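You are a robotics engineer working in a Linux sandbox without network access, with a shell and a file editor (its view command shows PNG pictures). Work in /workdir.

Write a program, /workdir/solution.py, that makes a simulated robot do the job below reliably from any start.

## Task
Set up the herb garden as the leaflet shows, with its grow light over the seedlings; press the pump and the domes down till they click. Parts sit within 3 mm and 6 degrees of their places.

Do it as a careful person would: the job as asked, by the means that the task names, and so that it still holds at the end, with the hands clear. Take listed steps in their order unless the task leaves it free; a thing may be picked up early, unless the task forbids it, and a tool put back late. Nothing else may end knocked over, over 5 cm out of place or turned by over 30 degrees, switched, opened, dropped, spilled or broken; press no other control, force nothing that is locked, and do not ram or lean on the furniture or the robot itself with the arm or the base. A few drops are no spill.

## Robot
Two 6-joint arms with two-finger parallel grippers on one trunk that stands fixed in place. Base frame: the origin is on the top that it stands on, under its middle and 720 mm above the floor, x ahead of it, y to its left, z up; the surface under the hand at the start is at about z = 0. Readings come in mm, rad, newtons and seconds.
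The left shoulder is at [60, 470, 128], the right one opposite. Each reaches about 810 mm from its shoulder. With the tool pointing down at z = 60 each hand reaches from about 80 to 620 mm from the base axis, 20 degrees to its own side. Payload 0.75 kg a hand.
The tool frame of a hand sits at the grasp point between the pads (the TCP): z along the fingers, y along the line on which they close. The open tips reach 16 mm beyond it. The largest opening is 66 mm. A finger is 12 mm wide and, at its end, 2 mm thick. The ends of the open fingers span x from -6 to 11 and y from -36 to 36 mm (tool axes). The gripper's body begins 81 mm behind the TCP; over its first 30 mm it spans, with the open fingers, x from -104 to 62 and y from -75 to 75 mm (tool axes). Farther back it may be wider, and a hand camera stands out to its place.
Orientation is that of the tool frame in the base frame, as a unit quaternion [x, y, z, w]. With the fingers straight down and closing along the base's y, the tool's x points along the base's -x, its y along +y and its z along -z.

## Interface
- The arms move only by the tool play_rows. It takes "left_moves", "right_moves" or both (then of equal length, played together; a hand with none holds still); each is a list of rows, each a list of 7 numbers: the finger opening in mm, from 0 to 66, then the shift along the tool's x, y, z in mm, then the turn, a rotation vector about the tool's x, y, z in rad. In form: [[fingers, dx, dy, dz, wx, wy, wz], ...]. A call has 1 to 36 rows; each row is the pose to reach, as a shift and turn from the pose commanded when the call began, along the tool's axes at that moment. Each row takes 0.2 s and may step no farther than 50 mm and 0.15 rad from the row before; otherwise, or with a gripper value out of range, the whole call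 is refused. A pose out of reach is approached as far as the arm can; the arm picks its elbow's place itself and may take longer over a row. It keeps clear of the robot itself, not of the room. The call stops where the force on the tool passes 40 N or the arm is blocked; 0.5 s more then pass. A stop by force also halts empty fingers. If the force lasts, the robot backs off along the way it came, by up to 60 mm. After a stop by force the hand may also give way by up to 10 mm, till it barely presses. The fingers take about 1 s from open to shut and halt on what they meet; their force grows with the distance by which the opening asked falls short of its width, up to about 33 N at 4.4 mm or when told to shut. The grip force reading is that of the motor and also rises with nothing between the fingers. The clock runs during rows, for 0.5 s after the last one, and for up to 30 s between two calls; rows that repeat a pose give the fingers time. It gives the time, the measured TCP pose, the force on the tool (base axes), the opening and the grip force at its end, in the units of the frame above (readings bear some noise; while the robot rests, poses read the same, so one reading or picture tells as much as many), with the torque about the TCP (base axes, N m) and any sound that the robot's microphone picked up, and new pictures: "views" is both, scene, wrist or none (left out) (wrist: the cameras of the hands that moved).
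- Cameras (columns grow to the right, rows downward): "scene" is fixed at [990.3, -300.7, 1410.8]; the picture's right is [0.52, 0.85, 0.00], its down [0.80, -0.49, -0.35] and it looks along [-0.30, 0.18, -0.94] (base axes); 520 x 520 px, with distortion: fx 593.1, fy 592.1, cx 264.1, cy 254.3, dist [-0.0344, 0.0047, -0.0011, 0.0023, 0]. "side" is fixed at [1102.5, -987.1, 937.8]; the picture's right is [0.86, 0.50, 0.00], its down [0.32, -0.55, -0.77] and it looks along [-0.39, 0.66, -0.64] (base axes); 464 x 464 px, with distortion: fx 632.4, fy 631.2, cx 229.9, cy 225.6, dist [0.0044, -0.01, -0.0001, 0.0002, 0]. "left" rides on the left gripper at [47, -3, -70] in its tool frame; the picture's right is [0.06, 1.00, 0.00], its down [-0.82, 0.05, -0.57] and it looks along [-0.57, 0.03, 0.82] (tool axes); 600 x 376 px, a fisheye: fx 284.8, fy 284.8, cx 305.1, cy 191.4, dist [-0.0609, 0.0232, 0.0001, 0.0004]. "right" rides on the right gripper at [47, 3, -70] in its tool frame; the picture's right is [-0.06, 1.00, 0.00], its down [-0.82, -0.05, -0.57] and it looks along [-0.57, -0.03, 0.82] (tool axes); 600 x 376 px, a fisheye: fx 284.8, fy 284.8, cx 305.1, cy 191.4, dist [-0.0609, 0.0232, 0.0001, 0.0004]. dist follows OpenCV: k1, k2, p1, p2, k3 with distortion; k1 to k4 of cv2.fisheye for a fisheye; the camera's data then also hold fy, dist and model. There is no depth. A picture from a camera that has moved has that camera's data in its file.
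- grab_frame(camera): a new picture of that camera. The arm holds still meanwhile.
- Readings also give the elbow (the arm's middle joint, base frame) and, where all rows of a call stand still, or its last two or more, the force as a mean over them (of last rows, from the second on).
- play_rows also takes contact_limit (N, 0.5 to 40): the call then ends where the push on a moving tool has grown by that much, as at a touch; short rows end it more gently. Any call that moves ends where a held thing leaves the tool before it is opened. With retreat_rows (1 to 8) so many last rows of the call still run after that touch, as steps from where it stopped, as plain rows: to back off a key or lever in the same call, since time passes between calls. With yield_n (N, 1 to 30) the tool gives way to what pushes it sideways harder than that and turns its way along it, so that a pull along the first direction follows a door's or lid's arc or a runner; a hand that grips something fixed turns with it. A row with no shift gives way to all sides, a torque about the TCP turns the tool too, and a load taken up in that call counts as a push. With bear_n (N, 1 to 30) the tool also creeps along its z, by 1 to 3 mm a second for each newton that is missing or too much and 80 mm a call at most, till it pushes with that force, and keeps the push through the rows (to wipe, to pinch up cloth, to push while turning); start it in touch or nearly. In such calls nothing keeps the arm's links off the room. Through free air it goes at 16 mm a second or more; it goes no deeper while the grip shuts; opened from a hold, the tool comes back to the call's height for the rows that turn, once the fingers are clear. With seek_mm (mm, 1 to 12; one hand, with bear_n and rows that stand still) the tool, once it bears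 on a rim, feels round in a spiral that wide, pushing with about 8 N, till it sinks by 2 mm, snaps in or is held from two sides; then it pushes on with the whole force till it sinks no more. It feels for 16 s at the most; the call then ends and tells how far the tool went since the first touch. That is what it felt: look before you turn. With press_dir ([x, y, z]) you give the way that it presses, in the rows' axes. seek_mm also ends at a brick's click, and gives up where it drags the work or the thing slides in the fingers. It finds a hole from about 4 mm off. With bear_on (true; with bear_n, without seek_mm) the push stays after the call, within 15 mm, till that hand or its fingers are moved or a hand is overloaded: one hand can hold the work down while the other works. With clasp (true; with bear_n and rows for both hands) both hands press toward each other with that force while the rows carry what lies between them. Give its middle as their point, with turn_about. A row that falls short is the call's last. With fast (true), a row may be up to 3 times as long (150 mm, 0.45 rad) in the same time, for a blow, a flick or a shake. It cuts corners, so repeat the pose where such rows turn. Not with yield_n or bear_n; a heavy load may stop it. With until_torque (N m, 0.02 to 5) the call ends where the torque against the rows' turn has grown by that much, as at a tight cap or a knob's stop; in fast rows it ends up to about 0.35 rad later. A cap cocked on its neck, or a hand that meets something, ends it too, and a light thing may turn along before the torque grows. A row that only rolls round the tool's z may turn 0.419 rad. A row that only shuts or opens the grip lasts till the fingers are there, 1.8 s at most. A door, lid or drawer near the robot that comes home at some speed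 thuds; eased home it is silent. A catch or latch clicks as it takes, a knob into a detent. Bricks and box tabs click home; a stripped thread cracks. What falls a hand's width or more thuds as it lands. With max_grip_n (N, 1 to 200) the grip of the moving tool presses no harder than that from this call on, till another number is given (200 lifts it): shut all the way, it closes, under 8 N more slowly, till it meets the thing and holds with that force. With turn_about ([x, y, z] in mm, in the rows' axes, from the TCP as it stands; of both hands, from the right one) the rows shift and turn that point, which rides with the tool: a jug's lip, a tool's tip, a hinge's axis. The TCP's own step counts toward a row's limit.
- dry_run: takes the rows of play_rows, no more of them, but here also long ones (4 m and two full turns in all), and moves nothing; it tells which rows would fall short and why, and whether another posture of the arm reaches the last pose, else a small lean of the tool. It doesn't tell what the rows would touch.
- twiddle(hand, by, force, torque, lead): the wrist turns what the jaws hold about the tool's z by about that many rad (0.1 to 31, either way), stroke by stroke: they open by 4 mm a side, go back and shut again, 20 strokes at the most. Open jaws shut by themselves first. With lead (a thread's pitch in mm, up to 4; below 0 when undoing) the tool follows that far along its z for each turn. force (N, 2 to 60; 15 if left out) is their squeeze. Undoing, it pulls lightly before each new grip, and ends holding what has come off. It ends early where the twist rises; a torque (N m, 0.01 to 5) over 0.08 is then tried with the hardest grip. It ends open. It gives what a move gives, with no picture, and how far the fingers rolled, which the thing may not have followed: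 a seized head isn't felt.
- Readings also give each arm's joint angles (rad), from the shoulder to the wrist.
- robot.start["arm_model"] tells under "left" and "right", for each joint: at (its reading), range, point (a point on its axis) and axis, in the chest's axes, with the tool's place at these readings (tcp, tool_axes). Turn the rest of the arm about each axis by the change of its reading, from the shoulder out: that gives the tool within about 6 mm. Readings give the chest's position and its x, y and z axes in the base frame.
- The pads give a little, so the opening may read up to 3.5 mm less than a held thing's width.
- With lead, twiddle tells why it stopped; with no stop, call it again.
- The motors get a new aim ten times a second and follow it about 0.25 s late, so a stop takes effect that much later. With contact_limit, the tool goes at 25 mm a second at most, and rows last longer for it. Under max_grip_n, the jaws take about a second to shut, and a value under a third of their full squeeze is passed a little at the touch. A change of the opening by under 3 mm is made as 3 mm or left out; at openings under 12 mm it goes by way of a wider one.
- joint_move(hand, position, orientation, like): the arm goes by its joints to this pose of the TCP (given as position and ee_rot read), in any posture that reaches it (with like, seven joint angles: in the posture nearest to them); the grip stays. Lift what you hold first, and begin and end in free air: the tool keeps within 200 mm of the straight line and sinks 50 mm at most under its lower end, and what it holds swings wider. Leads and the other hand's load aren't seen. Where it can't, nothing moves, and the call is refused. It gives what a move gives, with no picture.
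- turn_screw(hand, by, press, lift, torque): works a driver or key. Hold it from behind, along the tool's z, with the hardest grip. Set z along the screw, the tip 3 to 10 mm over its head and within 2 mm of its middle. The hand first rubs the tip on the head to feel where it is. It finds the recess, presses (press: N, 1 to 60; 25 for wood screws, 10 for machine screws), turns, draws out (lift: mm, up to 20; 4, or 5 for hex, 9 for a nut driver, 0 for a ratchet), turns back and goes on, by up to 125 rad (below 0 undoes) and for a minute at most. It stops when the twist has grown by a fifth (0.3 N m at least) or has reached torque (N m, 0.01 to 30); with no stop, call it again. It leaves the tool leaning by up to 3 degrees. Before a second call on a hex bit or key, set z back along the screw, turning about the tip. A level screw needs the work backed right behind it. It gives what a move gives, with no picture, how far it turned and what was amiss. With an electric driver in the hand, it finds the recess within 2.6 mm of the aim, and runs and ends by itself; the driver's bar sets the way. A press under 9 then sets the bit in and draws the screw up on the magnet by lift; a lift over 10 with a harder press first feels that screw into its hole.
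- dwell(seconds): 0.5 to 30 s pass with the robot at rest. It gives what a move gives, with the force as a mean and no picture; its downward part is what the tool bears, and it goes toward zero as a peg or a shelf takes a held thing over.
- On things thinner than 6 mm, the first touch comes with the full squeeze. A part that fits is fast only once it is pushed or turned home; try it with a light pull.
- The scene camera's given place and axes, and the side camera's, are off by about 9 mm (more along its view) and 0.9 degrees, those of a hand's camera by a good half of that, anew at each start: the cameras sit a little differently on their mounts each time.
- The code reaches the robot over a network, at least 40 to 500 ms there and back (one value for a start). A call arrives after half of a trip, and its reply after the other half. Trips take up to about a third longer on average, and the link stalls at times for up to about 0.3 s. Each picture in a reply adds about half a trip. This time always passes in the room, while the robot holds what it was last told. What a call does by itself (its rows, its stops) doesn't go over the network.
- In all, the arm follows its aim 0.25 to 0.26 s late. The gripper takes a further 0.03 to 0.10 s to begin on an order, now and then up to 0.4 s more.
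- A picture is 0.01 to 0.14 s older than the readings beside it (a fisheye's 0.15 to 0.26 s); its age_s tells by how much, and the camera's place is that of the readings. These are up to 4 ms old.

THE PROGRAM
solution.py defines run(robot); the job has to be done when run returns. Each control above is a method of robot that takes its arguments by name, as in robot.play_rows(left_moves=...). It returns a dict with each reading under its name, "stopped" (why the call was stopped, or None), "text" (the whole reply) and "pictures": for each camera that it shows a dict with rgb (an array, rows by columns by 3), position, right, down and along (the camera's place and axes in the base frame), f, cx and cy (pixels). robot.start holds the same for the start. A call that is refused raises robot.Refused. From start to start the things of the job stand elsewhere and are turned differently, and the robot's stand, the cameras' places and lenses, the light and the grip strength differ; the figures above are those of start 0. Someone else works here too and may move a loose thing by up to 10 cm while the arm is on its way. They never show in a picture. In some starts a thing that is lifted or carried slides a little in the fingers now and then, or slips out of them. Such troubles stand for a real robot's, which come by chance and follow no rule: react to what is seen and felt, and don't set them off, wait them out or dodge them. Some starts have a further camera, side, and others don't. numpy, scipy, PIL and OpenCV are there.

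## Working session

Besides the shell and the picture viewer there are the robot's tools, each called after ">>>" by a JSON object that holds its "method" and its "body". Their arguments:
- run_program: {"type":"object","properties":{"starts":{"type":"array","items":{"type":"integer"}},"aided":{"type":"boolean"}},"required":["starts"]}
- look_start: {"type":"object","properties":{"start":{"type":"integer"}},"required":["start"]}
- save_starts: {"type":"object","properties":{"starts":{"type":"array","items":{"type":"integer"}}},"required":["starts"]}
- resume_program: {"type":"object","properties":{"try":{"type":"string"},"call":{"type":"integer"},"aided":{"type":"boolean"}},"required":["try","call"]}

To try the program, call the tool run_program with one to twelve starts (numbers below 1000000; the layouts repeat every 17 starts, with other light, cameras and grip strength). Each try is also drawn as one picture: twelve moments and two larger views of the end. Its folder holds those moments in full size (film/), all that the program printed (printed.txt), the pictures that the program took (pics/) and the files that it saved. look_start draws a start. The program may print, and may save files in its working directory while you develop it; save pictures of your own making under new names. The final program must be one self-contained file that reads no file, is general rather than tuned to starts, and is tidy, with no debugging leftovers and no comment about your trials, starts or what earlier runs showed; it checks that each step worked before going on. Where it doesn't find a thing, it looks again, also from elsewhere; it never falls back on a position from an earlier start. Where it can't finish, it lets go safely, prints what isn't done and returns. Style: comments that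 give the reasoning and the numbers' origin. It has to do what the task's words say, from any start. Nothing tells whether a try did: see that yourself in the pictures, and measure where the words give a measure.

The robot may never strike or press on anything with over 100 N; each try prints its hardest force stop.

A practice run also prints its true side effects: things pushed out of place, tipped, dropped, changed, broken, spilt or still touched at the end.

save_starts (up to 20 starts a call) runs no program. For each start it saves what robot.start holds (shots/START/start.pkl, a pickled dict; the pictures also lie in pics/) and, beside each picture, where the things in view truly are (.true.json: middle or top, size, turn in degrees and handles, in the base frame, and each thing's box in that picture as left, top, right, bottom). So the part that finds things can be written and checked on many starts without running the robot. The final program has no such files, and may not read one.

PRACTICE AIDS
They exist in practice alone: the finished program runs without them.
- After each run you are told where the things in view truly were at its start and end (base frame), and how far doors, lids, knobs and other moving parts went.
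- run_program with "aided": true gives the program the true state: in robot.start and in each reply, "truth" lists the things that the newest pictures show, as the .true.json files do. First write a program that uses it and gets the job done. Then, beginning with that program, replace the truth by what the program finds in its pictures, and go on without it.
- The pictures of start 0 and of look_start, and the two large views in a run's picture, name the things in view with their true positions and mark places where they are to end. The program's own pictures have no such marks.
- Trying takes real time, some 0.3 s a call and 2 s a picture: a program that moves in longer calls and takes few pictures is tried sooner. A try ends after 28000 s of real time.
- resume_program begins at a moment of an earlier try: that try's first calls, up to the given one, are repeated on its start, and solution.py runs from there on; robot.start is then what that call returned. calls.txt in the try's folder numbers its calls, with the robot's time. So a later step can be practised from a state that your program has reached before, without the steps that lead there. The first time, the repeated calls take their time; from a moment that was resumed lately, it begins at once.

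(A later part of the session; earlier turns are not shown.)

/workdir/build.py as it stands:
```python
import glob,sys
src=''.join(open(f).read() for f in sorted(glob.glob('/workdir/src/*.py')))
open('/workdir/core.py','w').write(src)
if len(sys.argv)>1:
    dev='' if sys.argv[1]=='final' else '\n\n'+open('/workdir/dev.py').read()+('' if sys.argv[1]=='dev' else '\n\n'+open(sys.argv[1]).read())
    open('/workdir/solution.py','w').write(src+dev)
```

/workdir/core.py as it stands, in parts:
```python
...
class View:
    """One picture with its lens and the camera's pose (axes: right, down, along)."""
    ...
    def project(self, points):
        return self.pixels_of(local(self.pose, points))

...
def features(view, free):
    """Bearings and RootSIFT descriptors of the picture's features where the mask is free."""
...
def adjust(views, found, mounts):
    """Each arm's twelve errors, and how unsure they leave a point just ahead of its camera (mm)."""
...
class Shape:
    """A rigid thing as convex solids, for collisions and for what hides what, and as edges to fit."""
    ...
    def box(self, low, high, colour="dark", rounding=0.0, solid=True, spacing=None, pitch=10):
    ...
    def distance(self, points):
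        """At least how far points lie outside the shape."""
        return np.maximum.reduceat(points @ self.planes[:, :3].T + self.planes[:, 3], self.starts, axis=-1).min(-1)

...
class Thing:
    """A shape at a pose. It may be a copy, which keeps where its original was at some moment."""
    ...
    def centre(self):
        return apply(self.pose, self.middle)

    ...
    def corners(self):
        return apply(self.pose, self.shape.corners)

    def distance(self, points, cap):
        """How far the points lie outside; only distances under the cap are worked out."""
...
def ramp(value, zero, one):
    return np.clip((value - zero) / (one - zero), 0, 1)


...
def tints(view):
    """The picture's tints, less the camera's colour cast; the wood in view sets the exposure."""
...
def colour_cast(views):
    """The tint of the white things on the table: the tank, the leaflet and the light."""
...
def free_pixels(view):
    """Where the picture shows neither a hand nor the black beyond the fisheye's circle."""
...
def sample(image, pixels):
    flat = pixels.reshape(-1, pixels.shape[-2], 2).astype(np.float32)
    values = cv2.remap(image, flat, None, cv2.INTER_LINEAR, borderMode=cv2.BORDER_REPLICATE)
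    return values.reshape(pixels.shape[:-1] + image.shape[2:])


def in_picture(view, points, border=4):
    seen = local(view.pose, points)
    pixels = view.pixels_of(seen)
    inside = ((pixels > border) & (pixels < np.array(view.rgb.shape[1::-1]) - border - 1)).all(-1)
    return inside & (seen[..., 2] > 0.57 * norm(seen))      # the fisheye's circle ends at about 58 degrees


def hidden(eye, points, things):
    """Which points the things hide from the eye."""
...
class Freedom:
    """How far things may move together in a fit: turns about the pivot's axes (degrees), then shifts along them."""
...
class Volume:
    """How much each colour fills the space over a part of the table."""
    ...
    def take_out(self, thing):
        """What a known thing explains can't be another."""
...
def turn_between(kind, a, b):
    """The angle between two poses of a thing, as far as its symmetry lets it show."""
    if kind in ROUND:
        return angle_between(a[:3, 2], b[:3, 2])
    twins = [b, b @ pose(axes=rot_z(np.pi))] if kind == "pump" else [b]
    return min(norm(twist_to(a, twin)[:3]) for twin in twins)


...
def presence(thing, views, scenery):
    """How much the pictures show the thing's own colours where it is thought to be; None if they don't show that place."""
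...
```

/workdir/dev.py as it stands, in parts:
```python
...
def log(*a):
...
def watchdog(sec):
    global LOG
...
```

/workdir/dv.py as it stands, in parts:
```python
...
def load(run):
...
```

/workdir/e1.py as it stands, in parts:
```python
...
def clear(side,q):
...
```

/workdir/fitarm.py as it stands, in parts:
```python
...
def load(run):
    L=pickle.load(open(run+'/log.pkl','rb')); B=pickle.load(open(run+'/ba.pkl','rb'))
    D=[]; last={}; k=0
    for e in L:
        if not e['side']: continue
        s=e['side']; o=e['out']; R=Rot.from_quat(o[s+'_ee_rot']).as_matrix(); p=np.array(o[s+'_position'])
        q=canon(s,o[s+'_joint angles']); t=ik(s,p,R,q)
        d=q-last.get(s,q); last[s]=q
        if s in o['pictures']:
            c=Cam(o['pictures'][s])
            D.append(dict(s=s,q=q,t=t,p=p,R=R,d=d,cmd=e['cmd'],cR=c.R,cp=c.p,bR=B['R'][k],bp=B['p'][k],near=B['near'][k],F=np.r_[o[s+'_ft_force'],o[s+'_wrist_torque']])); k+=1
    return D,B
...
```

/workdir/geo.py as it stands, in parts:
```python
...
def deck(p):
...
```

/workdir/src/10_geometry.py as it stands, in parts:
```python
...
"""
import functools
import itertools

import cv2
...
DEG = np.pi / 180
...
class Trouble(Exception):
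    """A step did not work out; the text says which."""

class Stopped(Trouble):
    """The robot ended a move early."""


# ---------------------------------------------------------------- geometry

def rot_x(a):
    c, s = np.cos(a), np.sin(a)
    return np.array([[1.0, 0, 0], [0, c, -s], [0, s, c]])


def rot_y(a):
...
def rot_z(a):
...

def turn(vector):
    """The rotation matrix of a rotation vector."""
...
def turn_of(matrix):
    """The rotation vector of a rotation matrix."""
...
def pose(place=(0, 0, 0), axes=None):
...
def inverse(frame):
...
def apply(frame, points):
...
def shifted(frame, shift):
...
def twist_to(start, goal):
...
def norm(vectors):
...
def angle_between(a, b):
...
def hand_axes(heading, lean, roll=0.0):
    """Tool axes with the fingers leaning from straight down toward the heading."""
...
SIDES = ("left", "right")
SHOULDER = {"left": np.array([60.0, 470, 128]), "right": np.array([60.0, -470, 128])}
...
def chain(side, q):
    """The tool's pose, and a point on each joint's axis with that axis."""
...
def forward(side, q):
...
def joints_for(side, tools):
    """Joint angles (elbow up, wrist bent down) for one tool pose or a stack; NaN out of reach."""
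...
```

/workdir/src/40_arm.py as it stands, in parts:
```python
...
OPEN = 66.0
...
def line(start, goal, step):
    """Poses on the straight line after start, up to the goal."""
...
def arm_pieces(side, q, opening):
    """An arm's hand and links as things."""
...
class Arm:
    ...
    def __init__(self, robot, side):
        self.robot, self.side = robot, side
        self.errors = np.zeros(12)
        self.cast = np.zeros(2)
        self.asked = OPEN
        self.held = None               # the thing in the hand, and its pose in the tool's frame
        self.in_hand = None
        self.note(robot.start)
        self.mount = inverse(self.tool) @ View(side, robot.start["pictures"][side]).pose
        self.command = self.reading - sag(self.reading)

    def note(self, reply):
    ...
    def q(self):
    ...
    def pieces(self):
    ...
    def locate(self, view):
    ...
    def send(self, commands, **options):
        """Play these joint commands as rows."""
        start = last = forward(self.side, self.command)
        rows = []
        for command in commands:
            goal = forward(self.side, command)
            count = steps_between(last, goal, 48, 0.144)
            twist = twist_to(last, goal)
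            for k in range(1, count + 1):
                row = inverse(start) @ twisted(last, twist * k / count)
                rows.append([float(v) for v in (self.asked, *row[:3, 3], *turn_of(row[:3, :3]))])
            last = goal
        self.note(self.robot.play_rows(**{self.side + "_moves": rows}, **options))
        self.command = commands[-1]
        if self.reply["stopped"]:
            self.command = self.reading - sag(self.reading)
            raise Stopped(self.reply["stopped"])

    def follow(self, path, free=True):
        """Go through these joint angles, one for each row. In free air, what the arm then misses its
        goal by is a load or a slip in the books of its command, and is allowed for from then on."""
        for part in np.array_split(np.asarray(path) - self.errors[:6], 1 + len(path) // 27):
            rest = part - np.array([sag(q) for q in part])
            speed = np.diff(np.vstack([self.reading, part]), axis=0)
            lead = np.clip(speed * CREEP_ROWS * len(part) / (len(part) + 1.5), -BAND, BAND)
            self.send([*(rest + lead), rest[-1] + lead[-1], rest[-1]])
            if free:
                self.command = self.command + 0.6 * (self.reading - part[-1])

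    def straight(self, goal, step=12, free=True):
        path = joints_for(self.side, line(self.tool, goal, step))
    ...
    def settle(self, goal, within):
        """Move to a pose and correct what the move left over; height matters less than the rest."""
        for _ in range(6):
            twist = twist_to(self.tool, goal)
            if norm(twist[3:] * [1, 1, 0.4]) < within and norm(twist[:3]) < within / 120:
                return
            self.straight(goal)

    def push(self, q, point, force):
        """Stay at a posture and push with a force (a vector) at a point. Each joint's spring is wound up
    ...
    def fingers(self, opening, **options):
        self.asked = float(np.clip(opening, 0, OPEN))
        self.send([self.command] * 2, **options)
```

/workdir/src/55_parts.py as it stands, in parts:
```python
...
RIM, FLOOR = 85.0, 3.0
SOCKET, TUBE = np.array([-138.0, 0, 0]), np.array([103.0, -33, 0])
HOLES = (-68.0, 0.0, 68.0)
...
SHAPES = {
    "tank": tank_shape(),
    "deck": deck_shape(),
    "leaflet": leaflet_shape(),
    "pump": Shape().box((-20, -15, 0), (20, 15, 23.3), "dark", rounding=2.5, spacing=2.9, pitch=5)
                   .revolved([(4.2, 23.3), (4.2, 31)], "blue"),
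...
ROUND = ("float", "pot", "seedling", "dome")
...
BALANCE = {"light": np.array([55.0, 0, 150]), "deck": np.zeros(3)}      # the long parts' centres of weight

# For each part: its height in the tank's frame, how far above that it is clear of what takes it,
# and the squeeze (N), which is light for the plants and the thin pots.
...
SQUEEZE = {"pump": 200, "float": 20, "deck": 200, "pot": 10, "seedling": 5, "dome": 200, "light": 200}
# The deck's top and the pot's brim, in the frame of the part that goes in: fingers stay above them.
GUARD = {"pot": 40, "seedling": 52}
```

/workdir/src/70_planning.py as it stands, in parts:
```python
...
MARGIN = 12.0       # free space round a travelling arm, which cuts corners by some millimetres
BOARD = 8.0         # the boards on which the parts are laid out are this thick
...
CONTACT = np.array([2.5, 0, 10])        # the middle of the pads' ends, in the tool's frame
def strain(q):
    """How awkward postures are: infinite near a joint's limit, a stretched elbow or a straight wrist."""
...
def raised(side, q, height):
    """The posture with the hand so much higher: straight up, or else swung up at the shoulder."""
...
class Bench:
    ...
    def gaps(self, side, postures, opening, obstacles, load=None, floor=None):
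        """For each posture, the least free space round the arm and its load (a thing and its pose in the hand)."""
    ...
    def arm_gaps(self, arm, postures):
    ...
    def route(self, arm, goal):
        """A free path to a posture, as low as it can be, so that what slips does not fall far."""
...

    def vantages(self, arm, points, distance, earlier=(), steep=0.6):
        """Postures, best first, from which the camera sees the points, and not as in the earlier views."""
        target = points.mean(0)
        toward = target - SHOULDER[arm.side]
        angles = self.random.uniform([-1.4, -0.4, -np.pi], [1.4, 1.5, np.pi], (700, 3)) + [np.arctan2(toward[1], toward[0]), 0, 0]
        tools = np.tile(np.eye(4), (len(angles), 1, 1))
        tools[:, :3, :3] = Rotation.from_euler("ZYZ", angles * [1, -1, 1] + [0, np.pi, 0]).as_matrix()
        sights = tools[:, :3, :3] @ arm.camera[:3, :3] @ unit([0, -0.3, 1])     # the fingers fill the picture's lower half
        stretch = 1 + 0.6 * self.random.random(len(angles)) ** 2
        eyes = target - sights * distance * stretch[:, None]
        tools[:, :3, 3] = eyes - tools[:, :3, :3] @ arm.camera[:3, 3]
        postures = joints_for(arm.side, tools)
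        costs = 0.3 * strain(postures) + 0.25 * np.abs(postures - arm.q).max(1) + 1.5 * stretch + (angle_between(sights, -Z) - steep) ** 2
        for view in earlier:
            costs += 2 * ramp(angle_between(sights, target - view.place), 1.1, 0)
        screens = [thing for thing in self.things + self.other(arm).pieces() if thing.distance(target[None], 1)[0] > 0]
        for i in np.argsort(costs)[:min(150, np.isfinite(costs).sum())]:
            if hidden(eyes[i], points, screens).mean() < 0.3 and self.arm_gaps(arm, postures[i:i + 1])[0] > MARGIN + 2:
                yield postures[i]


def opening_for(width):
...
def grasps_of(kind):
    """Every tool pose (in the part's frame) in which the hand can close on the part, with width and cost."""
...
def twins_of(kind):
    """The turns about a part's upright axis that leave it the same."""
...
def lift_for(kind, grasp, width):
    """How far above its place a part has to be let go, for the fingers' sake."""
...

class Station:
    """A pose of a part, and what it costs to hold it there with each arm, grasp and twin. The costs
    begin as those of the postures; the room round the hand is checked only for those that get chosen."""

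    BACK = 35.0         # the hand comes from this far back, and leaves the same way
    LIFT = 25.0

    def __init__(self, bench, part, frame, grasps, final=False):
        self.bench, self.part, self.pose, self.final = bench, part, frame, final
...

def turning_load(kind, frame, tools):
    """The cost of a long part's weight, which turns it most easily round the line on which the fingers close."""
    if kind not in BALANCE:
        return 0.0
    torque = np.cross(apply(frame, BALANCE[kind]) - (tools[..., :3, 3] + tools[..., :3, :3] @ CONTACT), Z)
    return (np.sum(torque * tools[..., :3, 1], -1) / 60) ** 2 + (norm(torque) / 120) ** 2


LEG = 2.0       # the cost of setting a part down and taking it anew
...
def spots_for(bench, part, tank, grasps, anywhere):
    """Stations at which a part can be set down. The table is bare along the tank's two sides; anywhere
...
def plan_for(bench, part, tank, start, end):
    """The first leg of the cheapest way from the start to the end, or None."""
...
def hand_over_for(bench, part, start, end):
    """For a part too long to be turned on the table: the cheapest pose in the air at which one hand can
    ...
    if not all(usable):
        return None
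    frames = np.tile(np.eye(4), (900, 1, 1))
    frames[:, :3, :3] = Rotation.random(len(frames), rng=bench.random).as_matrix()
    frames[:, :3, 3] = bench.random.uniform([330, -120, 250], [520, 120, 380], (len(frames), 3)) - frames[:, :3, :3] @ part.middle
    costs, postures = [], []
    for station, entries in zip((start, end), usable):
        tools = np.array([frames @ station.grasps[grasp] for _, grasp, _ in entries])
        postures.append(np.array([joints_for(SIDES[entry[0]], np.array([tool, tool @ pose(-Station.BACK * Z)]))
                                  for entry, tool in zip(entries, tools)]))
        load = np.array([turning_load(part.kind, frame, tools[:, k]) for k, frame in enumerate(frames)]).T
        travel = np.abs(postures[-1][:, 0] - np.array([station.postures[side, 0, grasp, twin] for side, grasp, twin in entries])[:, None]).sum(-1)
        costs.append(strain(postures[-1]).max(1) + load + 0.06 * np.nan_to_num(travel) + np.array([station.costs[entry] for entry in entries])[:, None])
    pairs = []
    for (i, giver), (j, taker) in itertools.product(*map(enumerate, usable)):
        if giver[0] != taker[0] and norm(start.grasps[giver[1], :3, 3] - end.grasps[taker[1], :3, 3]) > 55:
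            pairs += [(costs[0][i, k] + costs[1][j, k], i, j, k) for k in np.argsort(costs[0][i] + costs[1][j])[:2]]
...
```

```bash
cd /workdir; python3 - <<'E'
p='src/55_parts.py'; s=open(p).read()
a=s.index("# For each part: its height in the tank's frame"); b=s.index("# The deck's top and the pot's brim")
s=s[:a]+'''# For each part: its height in the tank's frame, and the squeeze (N), which is light for the plants and the thin pots.
LEVEL = {"pump": 3, "float": 3, "deck": 81, "pot": 45, "seedling": 48, "dome": 88, "light": 3}
SQUEEZE = {"pump": 200, "float": 20, "deck": 200, "pot": 10, "seedling": 5, "dome": 200, "light": 200}
# The heights over its place at which a part stops to be lined up: the first is clear of the tank's rim,
# the float's stem or the leaves, and the last is just over the mouth of what takes the part.
GATES = {"pump": (94, 9), "float": (94, 29), "deck": (38, 30, 8), "pot": (50,), "seedling": (62,), "dome": (45, 16), "light": (96, 86)}
'''+s[b:]
open(p,'w').write(s)

p='src/40_arm.py'; s=open(p).read()
s=s.replace("""        self.held = None               # the thing in the hand, and its pose in the tool's frame
        self.in_hand = None
""","""        self.held = None               # the thing in the hand, its pose in the tool's frame and its width
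        self.in_hand = None
        self.width = 0.0
        self.clicks = 0                # how many were heard while this arm moved
""")
s=s.replace("""        self.note(self.robot.play_rows(**{self.side + "_moves": rows}, **options))
        self.command = commands[-1]
""","""        try:
            self.note(self.robot.play_rows(**{self.side + "_moves": rows}, **options))
        except self.robot.Refused as refusal:
            raise Trouble(f"a move was refused: {refusal}") from None
        self.command = commands[-1]
        self.clicks += "click" in self.reply["text"]
""")
s=s.replace("""            if free:
                self.command = self.command + 0.6 * (self.reading - part[-1])
""","""            if free:
                miss = norm(twist_to(forward(self.side, self.reading), forward(self.side, part[-1]))[3:])
                self.command = self.command + (self.reading - part[-1]) * 3 / max(miss, 5)
""")
s=s.replace("""        for _ in range(6):
            twist = twist_to(self.tool, goal)
            if norm(twist[3:] * [1, 1, 0.4]) < within and norm(twist[:3]) < within / 120:
                return
            self.straight(goal)
""","""        for attempt in range(7):
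            twist = twist_to(self.tool, goal)
            if norm(twist[3:] * [1, 1, 0.4]) < within and norm(twist[:3]) < within / 120:
                return
            if attempt > 2 and norm(twist[3:]) > 5:
                raise Trouble("something is in the hand's way")
            self.straight(goal, step=9)

    def lower(self, goal, stage):
        \"\"\"Go down to a pose by stages; stop, and tell so, where something holds the hand up. The arm
        gives about 2 mm a newton, so it then bears down with a few newtons.\"\"\"
        for stop in line(self.tool, goal, stage):
            self.straight(stop, step=5, free=False)
            if self.tool[2, 3] - stop[2, 3] > 4:
                return False
        return True
""")
s=s.replace("""        self.asked = float(np.clip(opening, 0, OPEN))
        self.send([self.command] * 2, **options)
""","""        \"\"\"Open or shut the fingers, and wait till they rest.\"\"\"
        self.asked = float(np.clip(opening, 0, OPEN))
        for _ in range(4):
            before = self.opening
            self.send([self.command] * 2, **options)
            if min(abs(self.opening - before), abs(self.opening - self.asked) - 1) < 0.5:
                return

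    def holds(self):
        \"\"\"Whether the fingers stand as wide as what they should hold; the pads give up to 3.5 mm.\"\"\"
        return self.width - min(5.5, 0.8 * self.width) < self.opening < self.width + 4
""")
open(p,'w').write(s)

p='src/70_planning.py'; s=open(p).read()
a=s.index("class Station:"); b=s.index("def turning_load")
s=s[:a]+'''BACK = 35.0         # a hand comes at a part from this far back, and leaves the same way
BACKED = pose(-BACK * Z)
LIFT = 25.0
PLAY = 9.0          # by so much the fingers open in the garden, where there is little room


class Station:
    """A pose of a part, and what it costs to hold it there with each arm, grasp and twin (an entry). The
    costs begin as those of the postures; the room round the hand is checked only for those that get chosen."""

    def __init__(self, bench, part, frame, grasps, final=False):
        self.bench, self.part, self.pose, self.final = bench, part, frame, final
        self.grasps, self.widths, self.own_costs = grasps
        self.rise = GATES[part.kind][0] if final else LIFT
        self.tools = frame @ twins_of(part.kind)[None] @ self.grasps[:, None]
        lifts = np.array([lift_for(part.kind, *pair) if final else 0 for pair in zip(self.grasps, self.widths)])[:, None]
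        up = self.tools + pose(self.rise * Z) - np.eye(4)
        self.tools[..., 2, 3] += lifts
        self.floor = min(apply(frame, part.shape.corners)[:, 2].min() + 1, bench.table + BOARD)
        # In the garden the hand leaves upward, unless the light's bar is in the way.
        away = up if final and part.kind != "light" else self.tools @ BACKED
        self.postures = np.array([joints_for(side, np.array([self.tools, away, up])) for side in SIDES])
        self.costs = strain(self.postures).max(1) + self.own_costs[:, None] + (lifts / 22) ** 2
        self.costs[np.abs(self.postures - self.postures[:, :1]).max((1, 4)) > 0.9] = np.inf
        self.costs += 0.3 * (1 + self.tools[..., 2, 2]) + turning_load(part.kind, frame, self.tools)
        self.costs[:, self.tools[..., 2, 3] - 50 * self.tools[..., 2, 2] < self.floor + 20] = np.inf
        self.checked = np.zeros(self.costs.shape, bool)

    def check(self, entry, least=1.0):
        """Add what the lack of room costs."""
        side, grasp, twin = entry
        self.checked[entry] = True
        obstacles = [thing for thing in self.bench.things if thing is not self.part]
        tool, width, gap = self.tools[grasp, twin], self.widths[grasp], np.inf
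        openings = (min(OPEN, width + PLAY) if self.final else opening_for(width), width)
        for end, opening in zip(self.postures[side, 1:, grasp, twin], openings):
            if gap > least:
                path = joints_for(SIDES[side], np.array([tool, *line(tool, forward(SIDES[side], end), 24)]))
                gap = min(gap, self.bench.gaps(SIDES[side], path, opening, obstacles, floor=self.floor).min())
        self.costs[entry] += 1.2 * ramp(gap, 9, 1) if gap > least else np.inf

    def best(self, side, grasp):
        return side, grasp, int(self.costs[side, grasp].argmin())

    def choose(self, side):
        """The best entry for an arm and the first grasp, or None. What was planned with may have come out
        a little differently, so the room may be less than a plan asks for."""
        for _ in range(self.costs.shape[2] + 1):
            entry = self.best(SIDES.index(side), 0)
            if np.isinf(self.costs[entry]):
                break
            if self.checked[entry]:
                return entry
            self.check(entry, least=-2.0)
        return None


'''+s[b:]
s=s.replace("tool @ pose(-Station.BACK * Z)","tool @ BACKED")
s=s.replace("""    def vantages(self, arm, points, distance, earlier=(), steep=0.6):
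        \"\"\"Postures, best first, from which the camera sees the points, and not as in the earlier views.\"\"\"
""","""    def vantages(self, arm, subject, points, distance, earlier, steep):
        \"\"\"Postures, best first, from which the camera sees a subject's points, and not as in the earlier views.\"\"\"
""")
s=s.replace("""        screens = [thing for thing in self.things + self.other(arm).pieces() if thing.distance(target[None], 1)[0] > 0]
        for i in np.argsort(costs)[:min(150, np.isfinite(costs).sum())]:
            if hidden(eyes[i], points, screens).mean() < 0.3 and self.arm_gaps(arm, postures[i:i + 1])[0] > MARGIN + 2:
                yield postures[i]
""","""        blinds = [thing for thing in self.things + self.other(arm).pieces() if thing not in (subject, arm.held) and thing.kind != "unknown"]
        order = np.argsort(costs)[:min(200, np.isfinite(costs).sum())]
        costs = [costs[i] + 3 * hidden(eyes[i], points, blinds + [Thing(arm.held.kind, tools[i] @ arm.in_hand)] if arm.held else blinds).mean()
                 for i in order]
        for i in order[np.argsort(costs)]:
            if self.arm_gaps(arm, postures[i:i + 1])[0] > MARGIN + 2:
                yield postures[i]
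""")
open(p,'w').write(s)
E
cat > src/80_survey.py <<'E'


# ------------------------------------------------------- looking at the table

STOCK = {"tank": 1, "leaflet": 1, "deck": 1, "light": 1, "pot": 3, "pump": 1, "float": 1, "dome": 3, "seedling": 3}
TABLE_LOW, TABLE_HIGH = np.array([150, -660]), np.array([720, 660])     # as far as the arms could work
COARSE, FINE = (8, 6, 4, 3, 2, 1.5, 1.2), (4, 3, 2, 1.5, 1.2)           # how far the rounds of a fit seek

# Postures of the right arm for the first look round; the left arm mirrors them. They turn every joint
# widely, for the calibration, and keep the hand 170 mm up, over all that lies on the table. Each gives
# waist angle, reach and height of the hand, heading of its lean off the waist, lean and roll.
ROUND_TRIP = [(0, 380, 240, 0, 10, 0), (-5, 520, 200, 0, 25, 0), (-8, 470, 270, 0, 25, 120), (-12, 330, 270, 0, 5, 165),
              (12, 430, 300, 0, 20, 150), (25, 560, 230, 35, 35, 60), (30, 590, 260, 0, 45, 160), (48, 500, 280, 0, 30, 130),
              (45, 600, 260, 0, 55, 0), (35, 430, 220, -40, 15, -50), (42, 520, 210, 0, 10, -100), (20, 500, 190, -55, 30, -150),
              (45, 380, 260, 0, 5, -150), (28, 330, 330, 0, 45, 0), (8, 450, 260, 50, 40, 100), (20, 360, 200, 0, -10, 150),
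              (15, 300, 270, 0, -10, 0)]


def round_trip_posture(side, waist, reach, height, heading, lean, roll):
    waist, heading, roll = np.array([waist, heading, roll]) * (DEG if side == "right" else -DEG)
    place = SHOULDER[side] * [1, 1, 0] + [reach * np.cos(waist), reach * np.sin(waist), height]
    return joints_for(side, pose(place, hand_axes(waist + heading, lean * DEG, roll - heading)))


def right_edge(views, height):
    """The y of the table's right end: the line on which the pictures agree that wood and floor meet."""
    xs, ys = np.r_[170:320:10, 600:680:10], np.arange(-700, -440, 2.0)
    points = np.stack([*np.meshgrid(xs, ys, indexing="ij"), np.full((len(xs), len(ys)), height)], -1)
    steps, counts = np.zeros((len(ys) - 4, 3)), np.full(len(ys) - 4, 20.0)
    for view in views:
        pixels = view.project(points)
        seen = in_picture(view, points) & (sample(free_pixels(view), pixels) > 0) & (norm(points - view.place) < 600)
        tint = sample(tints(view), pixels)
        seen = seen[:, 4:] & seen[:, :-4]
        steps += (np.clip((tint[:, 4:] - tint[:, :-4]) * [1, 1, 0.3], -0.1, 0.1) * seen[..., None]).sum(0)
        counts += seen.sum(0)
    return ys[2 + (norm(steps) / counts).argmax()]


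def block(kind, low, high):
    """A space to keep out of."""
    return Thing(kind, np.eye(4), Shape().box(low, high, pitch=500))


def some_points(thing):
    return apply(thing.pose, thing.shape.skin[::len(thing.shape.skin) // 24 + 1])


def borne_out(thing):
    """Whether the last fit found the thing, in the newest picture too. Glass has a faint outline."""
    return min(thing.support, thing.supports[-1] + 0.1) > (0.33 if thing.kind == "dome" else 0.45)


class Watcher(Bench):
    """Moves the arms through free air, and keeps what is known of the table true."""

    def __init__(self, robot):
        super().__init__(robot)
        self.garden = []        # the tank and the parts that are in it

    @property
    def tank(self):
        return self.garden[0]

    @property
    def scenery(self):
        """What stands still and can be seen."""
        return [thing for thing in self.things if thing.kind in STOCK and not self.holder(thing)]

    def holder(self, part):
        return next((arm for arm in self.arms.values() if arm.held is part), None)

    @contextlib.contextmanager
    def keeping_off(self, blocks):
        self.things += blocks
        try:
            yield
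        finally:
            self.things = [thing for thing in self.things if thing not in blocks]

    def go(self, arm, goal):
        if np.isnan(goal).any():
            raise Trouble(f"a place is out of the {arm.side} arm's reach")
        path = self.route(arm, goal)
        if path is None and not self.other(arm).held:
            self.park(self.other(arm))
            path = self.route(arm, goal)
        if path is None:
            raise Trouble(f"no free way for the {arm.side} arm")
        if path:
            arm.follow(path)

    def park(self, arm):
        """Take an arm out of the other one's way."""
        goal = round_trip_posture(arm.side, 5, 330, 270, 0, 10, np.clip(arm.q[5] / DEG, -120, 120) * (1 if arm.side == "right" else -1))
        if np.abs(goal - arm.q)[:5].max() > 0.05:
            path = self.route(arm, goal)
            if path is None:
                raise Trouble(f"the {arm.side} arm can't get clear")
            arm.follow(path)

    def look(self, arm):
        view = View(arm.side, self.robot.grab_frame(camera=arm.side)["pictures"][arm.side])
        view.q = arm.reading
        view.cover = [Thing("fingers", arm.tool, hand_shape(round(arm.opening), False)), *self.other(arm).pieces()]
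        view.cover += [Thing(thing.kind, thing.pose, original=thing) for thing in self.things if self.holder(thing)]
        arm.locate(view)
        return view

    def study(self, arm, subject, points, distance, count, earlier=(), steep=0.6):
        """So many more views of a subject's points, each from a new side, as far as there is a way."""
        views = list(earlier)
        for _ in range(count):
            for goal in itertools.islice(self.vantages(arm, subject, points, distance, views, steep), 3):
                path = self.route(arm, goal)
                if path:
                    arm.follow(path)
                    views.append(self.look(arm))
                    break
        return views

    def look_round(self, shuffle):
        """Pictures of the whole table from the free hands; with shuffle, from other places than before."""
        views = []
        for arm in self.arms.values():
            if arm.held:
                continue
            for stop in ROUND_TRIP:
                stop = stop + shuffle * self.random.uniform([-6, -40, 0, -15, -12, -25], [6, 40, 30, 15, 8, 25])
                goal = round_trip_posture(arm.side, *stop)
                path = np.isfinite(strain(goal)) and self.arm_gaps(arm, [goal])[0] > MARGIN and self.route(arm, goal)
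                if path:
                    arm.follow(path)
                    views.append(self.look(arm))
            self.park(arm)
        return views

    def calibrate(self, views):
        mounts = {side: arm.mount for side, arm in self.arms.items()}
        errors, unsure = adjust(views, [features(view, free_pixels(view)) for view in views], mounts)
        for side, arm in self.arms.items():
            own = [view for view in views if view.name == side]
            arm.errors, arm.cast = errors[side], colour_cast(own)
            for view in own:
                arm.locate(view)
                view.cache.clear()
        return unsure

    def survey(self):
        """Calibrate the arms and find everything on the table."""
        # Until then the arms keep over a slab as high as the parts, and off the places where leaflet and chair can be.
        self.things = [block("unknown", *corners) for corners in (
            ((150, -700, 0), (720, 700, 125)), ((0, -350, 0), (190, 350, 270)), ((270, -1000, 0), (365, -490, 165)))]
        for arm in self.arms.values():
            self.park(arm)
        views = []
        for attempt in range(3):
            views = views[-34:] + self.look_round(shuffle=attempt > 0)
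            self.calibrate(views)
            volume, found = Volume(views, TABLE_LOW, TABLE_HIGH, BOARD / 2), []
            for kind, count in STOCK.items():
                for _ in range(count):
                    thing = search(kind, volume, found)
                    if thing:
                        found.append(thing)
                        volume.take_out(thing)
            missing = [kind for kind, count in STOCK.items() if sum(thing.kind == kind for thing in found) < count]
            if not missing:
                break
        else:
            raise Trouble("can't find: " + ", ".join(missing))
        self.garden, self.table = found[:1], found[0].pose[2, 3]
        # The back of a chair stands against the table's right end.
        edge = min(right_edge(views, self.table), min(thing.corners[:, 1].min() for thing in found))
        self.things = found + [block("chair", (275, -1100, -50), (362, edge + 8, 165))]

    def refit(self, thing, views, reaches=COARSE):
        """Fit a thing to new pictures, the tank with all that is in it. If they don't bear it out, nothing changes."""
        group = self.garden if thing is self.tank else [thing]
        before = [member.pose for member in group]
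        tilt = {"tank": 0.3, "deck": 2, "light": 2}.get(thing.kind, 6)
        lean = np.cross(thing.pose[:3, 2], Z)
        if thing.kind in ROUND and thing.pose[2, 2] > np.cos(15 * DEG):       # what nearly stands upright most likely does
            thing.pose, tilt = pose(thing.centre) @ pose(axes=turn(lean)) @ pose(-thing.centre) @ thing.pose, 1.5
        fit([Freedom(group, pose(thing.centre), [tilt, tilt, 5, 4, 4, 3])], views, self.scenery, reaches)
        if views and borne_out(thing):
            return True
        for member, frame in zip(group, before):
            member.pose = frame
        return False

    def inspect(self, arm, thing):
        """Measure a thing with the camera of the arm that is to work on it, since the two arms disagree by some
        millimetres. Whatever has gone from its place, there or close by, is sought. Gives the views."""
        views = self.study(arm, thing, some_points(thing), 110 + 0.6 * thing.radius, 2)
        if not self.refit(thing, views):
            views = self.study(arm, thing, some_points(thing), 150 + 0.6 * thing.radius, 1, views)
            if not self.refit(thing, views):
                self.find_again(thing)
                raise Trouble(f"the {thing.kind} was not where it had been")
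        for other in self.scenery:
            if other is not thing and other.kind in LEVEL and other not in self.garden and norm(other.centre - thing.centre) < 160 + other.radius:
                shown = presence(other, views, self.scenery)
                if shown is not None and shown < 0.25:
                    self.find_again(other)
        return views

    def find_again(self, thing):
        """Seek a thing that was moved or has fallen: round its last place, then further off, then all over the table."""
        group = self.garden if thing is self.tank else [thing]
        place, views = np.r_[thing.centre[:2], self.table + 20], []
        self.things = [other for other in self.things if other not in group]
        # Meanwhile the arms keep out of where it may be: 100 mm round, as far as another worker would move it.
        half = (thing.high - thing.low).max() / 2 + 100
        top = self.table + 25 + (max(member.corners[:, 2].max() for member in group) if thing is self.tank else min(thing.high[2], 105))
        try:
            with self.keeping_off([block("unknown", place - [half, half, 20], np.r_[place[:2] + half, top])]):
                for reach in (half + 30, half + 200, 1000):
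                    if reach < 1000:
                        arm = min(self.arms.values(), key=lambda arm: norm(SHOULDER[arm.side] - place) + 300 * bool(arm.held))
                        if not self.other(arm).held:
                            self.park(self.other(arm))
                        ring = place + 0.4 * reach * np.array([X, Y, -X, -Y, 0 * X])
                        views = self.study(arm, thing, ring, 190 + 0.3 * reach, 4, views, steep=0.4)
                    else:
                        views += self.look_round(shuffle=True)
                    for base in (BOARD / 2, RIM)[:1 + (len(self.garden) > 3 and thing is not self.tank)]:
                        volume = Volume(views, np.maximum(place[:2] - reach, TABLE_LOW), np.minimum(place[:2] + reach, TABLE_HIGH), self.table + base)
                        for other in self.scenery:
                            volume.take_out(other)
                        found = search(thing.kind, volume, self.scenery)
                        if found:
                            move = found.pose @ inverse(thing.pose)
                            for member in group:
                                member.pose = move @ member.pose
                            return
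        finally:
            self.things += group
        raise Lost(f"can't find the {thing.kind} again")
E
cat > src/90_job.py <<'E'


# --------------------------------------------------------------------- the job

CLICKS = ("pump", "dome")
DROPPED_IN = ("pot", "seedling")        # they taper, and so find their own middle
# Where a part that sticks at the mouth is tried next (mm): the fits leave about a millimetre of play.
TAPS = [np.zeros(3)] * 2 + [radius * rot_z(angle * DEG) @ X for radius, angles in ((1.3, (0, 180, 90, 270)), (2.4, (45, 225, 135, 315)))
                            for angle in angles]


def only(grasp, width):
    return grasp[None], np.array([width]), np.zeros(1)


class Gardener(Watcher):
    """Takes the parts one by one and puts them into the tank."""

    def __init__(self, robot):
        super().__init__(robot)
        self.seats = {}         # where each part in the garden belongs, in the tank's frame
        self.measured_by = None

    # ------------------------------------------------------------ taking

    def plan(self, part, seat):
        """The arm and grasp with which to take a part, the part's next stop, and the cost of the whole way.
        The stop is None for the garden, else a pose with the arm and grasp, if any, that take the part over there."""
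        grasps = grasps_of(part.kind)
        start, end = Station(self, part, part.pose, grasps), Station(self, part, self.tank.pose @ seat, grasps, final=True)
        legs, cost = plan_for(self, part, self.tank, start, end)
        passing = part.kind in BALANCE and cost > 2 * LEG + 1 and hand_over_for(self, part, start, end)
        if passing and passing[-1] < cost + 2:
            (side, grasp, twin), taker, frame, cost = passing
            stop = frame, (start.grasps[taker[1]], start.widths[taker[1]])
        elif legs:
            _, (side, grasp, twin), station, _ = legs[0]
            stop = None if station is end else (station.pose, None)
        else:
            return None
        return self.arms[SIDES[side]], (twins_of(part.kind)[twin] @ start.grasps[grasp], start.widths[grasp]), stop, cost

    def grip(self, arm, part, grasp, width):
        """Measure a part, come at it, look once more and close the fingers on it."""
        planned = part.pose
        arm.fingers(opening_for(width))
        views = self.inspect(arm, part)
        if norm(twist_to(planned, part.pose)[:3] * (1 - np.abs(part.pose[:3, 2]) * (part.kind in ROUND))) > 12 * DEG:
            raise Trouble(f"the {part.kind} lies otherwise than it seemed")
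        self.go(arm, joints_for(arm.side, part.pose @ grasp @ BACKED))
        if not self.refit(part, views + [self.look(arm)], FINE):
            raise Trouble(f"the {part.kind} has moved")
        arm.settle(part.pose @ grasp @ BACKED, 1.5)
        arm.straight(part.pose @ grasp @ pose(-3 * Z), step=8)
        arm.settle(part.pose @ grasp, 0.8)
        arm.width = width
        arm.fingers(0, max_grip_n=SQUEEZE[part.kind])
        if not arm.holds():
            arm.fingers(opening_for(width))
            arm.straight(arm.tool @ BACKED)
            raise Trouble(f"the fingers missed the {part.kind}")
        # The closing fingers have drawn the part to their middle.
        in_hand = inverse(arm.tool) @ part.pose
        arm.held, arm.in_hand = part, shifted(in_hand, -(in_hand @ grasp)[1, 3] * Y)

    def let_go(self, arm, opening):
        arm.held = None
        arm.fingers(opening)

    def in_hand_freedom(self, arm):
        """Between the pads a part slides, and turns round the line on which they close; a long one also droops."""
        droop = 4 if arm.held.kind in BALANCE else 1.5
        return Freedom([arm.held], arm.tool @ pose(CONTACT), [droop, 6, droop, 2, 0.5, 2])

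    def check_hold(self, arm):
        """See how the part sits in the hand."""
        if not arm.holds():
            raise Trouble(f"the {arm.held.kind} has slipped out")
        part, view = arm.held, self.look(arm)
        fit([self.in_hand_freedom(arm)], [view], self.scenery, COARSE[1:], 0.01)
        arm.in_hand = inverse(arm.tool) @ part.pose

    def station_for(self, arm, frame, final=False):
        """How the held part, as it really sits in the hand, can be brought to a pose: its twin and the station's cost."""
        station = Station(self, arm.held, frame, only(inverse(arm.in_hand), arm.width), final)
        entry = station.choose(arm.side)
        return (twins_of(arm.held.kind)[entry[2]], station.costs[entry]) if entry else (None, np.inf)

    def hand_over(self, giver, frame, grasp, width):
        part, taker = giver.held, self.other(giver)
        self.go(giver, joints_for(giver.side, frame @ inverse(giver.in_hand)))
        self.check_hold(giver)
        self.grip(taker, part, grasp, width)
        self.let_go(giver, opening_for(giver.width))
        giver.straight(giver.tool @ BACKED)
        self.park(giver)
        self.check_hold(taker)

    def set_down(self, arm, frames):
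        """Put the held part on the table, at the first of these poses that the hand can manage or else anywhere."""
        part = arm.held
        spare = (spot.pose for anywhere in (False, True)
                 for spot in spots_for(self, part, self.tank, only(inverse(arm.in_hand), arm.width), anywhere))
        for frame in itertools.chain(frames, spare):
            twin, _ = self.station_for(arm, frame)
            if twin is not None:
                break
        else:
            raise Trouble(f"no place to set the {part.kind} down")
        frame = frame @ twin
        self.go(arm, joints_for(arm.side, shifted(frame, LIFT * Z) @ inverse(arm.in_hand)))
        self.check_hold(arm)
        goal = frame @ inverse(arm.in_hand)
        arm.settle(shifted(goal, (BOARD + 4) * Z), 1.5)
        arm.lower(shifted(goal, -14 * Z), 3.5)
        self.let_go(arm, opening_for(arm.width))
        arm.straight(arm.tool @ BACKED)

    # --------------------------------------------------------- putting in

    def measure_garden(self, arm):
        self.measured_by = None
        self.inspect(arm, self.tank)
        self.measured_by = arm

    def host(self, kind, seat):
        """The pot onto which a dome goes."""
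        pots = [thing for thing in self.garden if thing.kind == "pot" and kind == "dome"]
        return min(pots, key=lambda pot: norm(self.seats[pot][:3, 3] - seat[:3, 3]), default=None)

    def target(self, kind, seat):
        """The pose for a part in the base frame. A dome's follows its pot, which has some play in the deck."""
        frame, host = self.tank.pose @ seat, self.host(kind, seat)
        if host:
            frame[:2, 3] = apply(host.pose, 50 * Z)[:2]
        return frame

    def sight(self, arm, seat, watching):
        """Measure the held part and the garden in the same pictures. The hand's own camera can't tell
        distances along its view, so the other hand's camera, if it is watching, looks from the side."""
        if not arm.holds():
            raise Trouble(f"the {arm.held.kind} has slipped out")
        part, host, views = arm.held, self.host(arm.held.kind, seat), [self.look(arm)]
        freedoms = [Freedom(self.garden, pose(apply(self.tank.pose, RIM * Z)), [0.2, 0.2, 1, 2, 2, 1]), self.in_hand_freedom(arm)]
        if watching:
            views.append(self.look(self.other(arm)))
            still = Freedom(self.garden + [part], part.pose, [0.01] * 6)
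            views[1].pose, = fit([still], views[1:], self.scenery, COARSE[:4], 3)
        if host:
            freedoms.append(Freedom([host], host.pose @ pose(45 * Z), [0.5, 0.5, 0.01, 0.7, 0.7, 0.5]))
        fit(freedoms, views, self.scenery, FINE, [0.01, 1.5][:len(views)])
        arm.in_hand = inverse(arm.tool) @ part.pose
        if not borne_out(self.tank):
            self.measured_by = None
            raise Trouble("the tank has moved")

    def watch(self, arm, seat):
        """Bring the other hand's camera to where it sees the held part meet its place; tells whether that worked."""
        part, goal = arm.held, self.target(arm.held.kind, seat)
        tool = goal @ inverse(arm.in_hand)
        ghosts = [Thing("unknown", piece.pose, piece.shape) for frame in (tool, tool @ BACKED, shifted(tool, GATES[part.kind][-1] * Z))
                  for piece in arm_pieces(arm.side, joints_for(arm.side, frame), arm.width + PLAY) if not np.isnan(piece.pose).any()]
        foot = part.shape.corners[part.shape.corners[:, 2] < 1]
        points = apply(shifted(goal, GATES[part.kind][-1] * Z), foot)
        own = types.SimpleNamespace(place=(tool @ arm.camera)[:3, 3])
        with self.keeping_off(ghosts):
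            deep = points[:, 2].max() < self.table + RIM
            return len(self.study(self.other(arm), part, points, 150 + 60 * (part.kind == "deck"), 1, [own], 0.5 if deep else 1.0)) > 1

    def insert(self, arm, seat):
        """Put the held part into its place and let it go."""
        part, kind = arm.held, arm.held.kind
        if self.measured_by is not arm:
            self.measure_garden(arm)
        twin, _ = self.station_for(arm, self.target(kind, seat), final=True)
        if twin is None:
            raise Misfit(f"the {kind} can't go in as it is held")
        seat = seat @ twin

        def tool_at(height, offset=0):
            return shifted(self.target(kind, seat), height * Z + offset) @ inverse(arm.in_hand)

        self.go(arm, raised(arm.side, joints_for(arm.side, tool_at(GATES[kind][0])), 30))
        self.check_hold(arm)
        self.sight(arm, seat, False)
        self.go(arm, joints_for(arm.side, tool_at(GATES[kind][0])))
        watching = kind not in DROPPED_IN and self.watch(arm, seat)
        try:
            for gate in GATES[kind]:
                if not arm.lower(tool_at(gate + 2), 12):
                    raise Trouble(f"the {kind} catches on its way down")
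                for _ in range(3):
                    self.sight(arm, seat, watching)
                    miss = norm(apply(inverse(arm.tool) @ tool_at(gate), apply(arm.in_hand, 0 * Z)) - arm.in_hand[:3, 3])
                    arm.settle(tool_at(gate), 0.4)
                    if miss < 3:
                        break
            if kind in DROPPED_IN:
                arm.lower(tool_at(lift_for(kind, inverse(arm.in_hand), arm.width)), 12)
            else:
                for offset in TAPS:
                    arm.settle(tool_at(gate, offset), 0.4)
                    if self.seat_home(arm, tool_at(0, offset), gate):
                        break
                    arm.straight(tool_at(gate + 1), step=6)
                    self.sight(arm, seat, watching)
                else:
                    raise Misfit(f"the {kind} won't go in")
            self.let_go(arm, arm.width + PLAY)
            self.garden.append(part)
            self.seats[part] = seat
            part.pose = self.target(kind, seat)
        finally:
            arm.straight(arm.tool @ BACKED if kind == "light" and not arm.held
                         else shifted(arm.tool, (tool_at(GATES[kind][0])[2, 3] - arm.tool[2, 3]) * Z), step=9)
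        self.park(self.other(arm))

    def seat_home(self, arm, goal, gate):
        """Lower the held part from its last gate till it bears; press it if it has to click. Tells whether it is home."""
        clicks = arm.clicks
        if arm.lower(shifted(goal, (gate - 12) * Z), 4) and (gate < 16 or arm.lower(shifted(goal, 4 * Z), 10)):
            arm.lower(shifted(goal, -10 * Z), 3.5)
        left = arm.tool[2, 3] - goal[2, 3]
        if arm.held.kind not in CLICKS:
            return left < min(gate - 5.5, 5)
        if left < 8:
            self.press(arm, goal, arm.held.centre, clicks)
        return arm.clicks > clicks

    def press(self, arm, goal, point, clicks):
        """Push straight down, harder and harder, till there is a click."""
        try:
            for force in (6, 10, 14, 18, 22, 25, 28):
                if arm.clicks == clicks:
                    arm.push(joints_for(arm.side, shifted(goal, (arm.tool[2, 3] - goal[2, 3]) * Z)), point, -force * Z)
            arm.push(arm.q, point, 0 * Z)
        except Stopped:
            pass        # the robot's own limit of 40 N, friction included, has ended the push

    def seated(self, arm, part):
        """Whether a part that was let go sits within the task's 3 mm and 6 degrees."""
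        views = []
        for _ in range(2):
            views = self.study(arm, part, some_points(part)[some_points(part)[:, 2] > self.table + (RIM if len(self.garden) > 3 else 0)], 140 + 0.5 * part.radius, 2, views)
            fit([Freedom(self.garden, pose(apply(self.tank.pose, RIM * Z)), [0.3, 0.3, 2, 3, 3, 2]),
                 Freedom([part], pose(part.centre), [3, 3, 3, 2, 2, 3])], views, self.scenery, COARSE[1:])
            self.measured_by = arm
            seat = self.tank.pose @ self.seats[part]
            if borne_out(part) and norm(part.centre - apply(seat, part.middle)) < 3 and turn_between(part.kind, part.pose, seat) < 6 * DEG:
                return True
        return False

    # ------------------------------------------------------------ the whole

    def bring(self, part, seat):
        """Take a part one stop further on its way; tells whether it is now in its place."""
        plan = self.plan(part, seat)
        if plan is None:
            raise Trouble(f"no way to take the {part.kind}")
        arm, grasp, stop, _ = plan
        self.park(self.other(arm))
        inserter = arm if stop is None else stop[1] and self.other(arm)
        if inserter is arm and self.measured_by is not arm:
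            self.measure_garden(arm)
        self.grip(arm, part, *grasp)
        self.origin = part.pose
        arm.straight(shifted(arm.tool, LIFT * Z), step=8)
        self.check_hold(arm)
        if not inserter:
            self.set_down(arm, [stop[0], self.origin])
            return False
        if inserter is not arm:
            self.hand_over(arm, stop[0], *stop[1])
        self.insert(inserter, seat)
        return True

    def recover(self, part, trouble):
        """After a step has failed: free the hand, and find the part if it is gone."""
        arm = self.holder(part)
        if arm and not arm.holds():
            self.let_go(arm, OPEN if arm.tool[2, 3] > self.table + RIM + 30 else arm.width)
            self.find_again(part)
        elif arm:
            self.park(self.other(arm))
            self.set_down(arm, [self.origin])

    def install(self, kind, seat):
        for attempt in range(10):
            loose = [thing for thing in self.things if thing.kind == kind and thing not in self.garden]
            # A part that lies needs a slanting hand at the tank, for which there is more room early on.
            loose.sort(key=lambda thing: (thing is not self.begun, thing.pose[2, 2] > 0.9, norm(thing.centre - self.tank.centre)))
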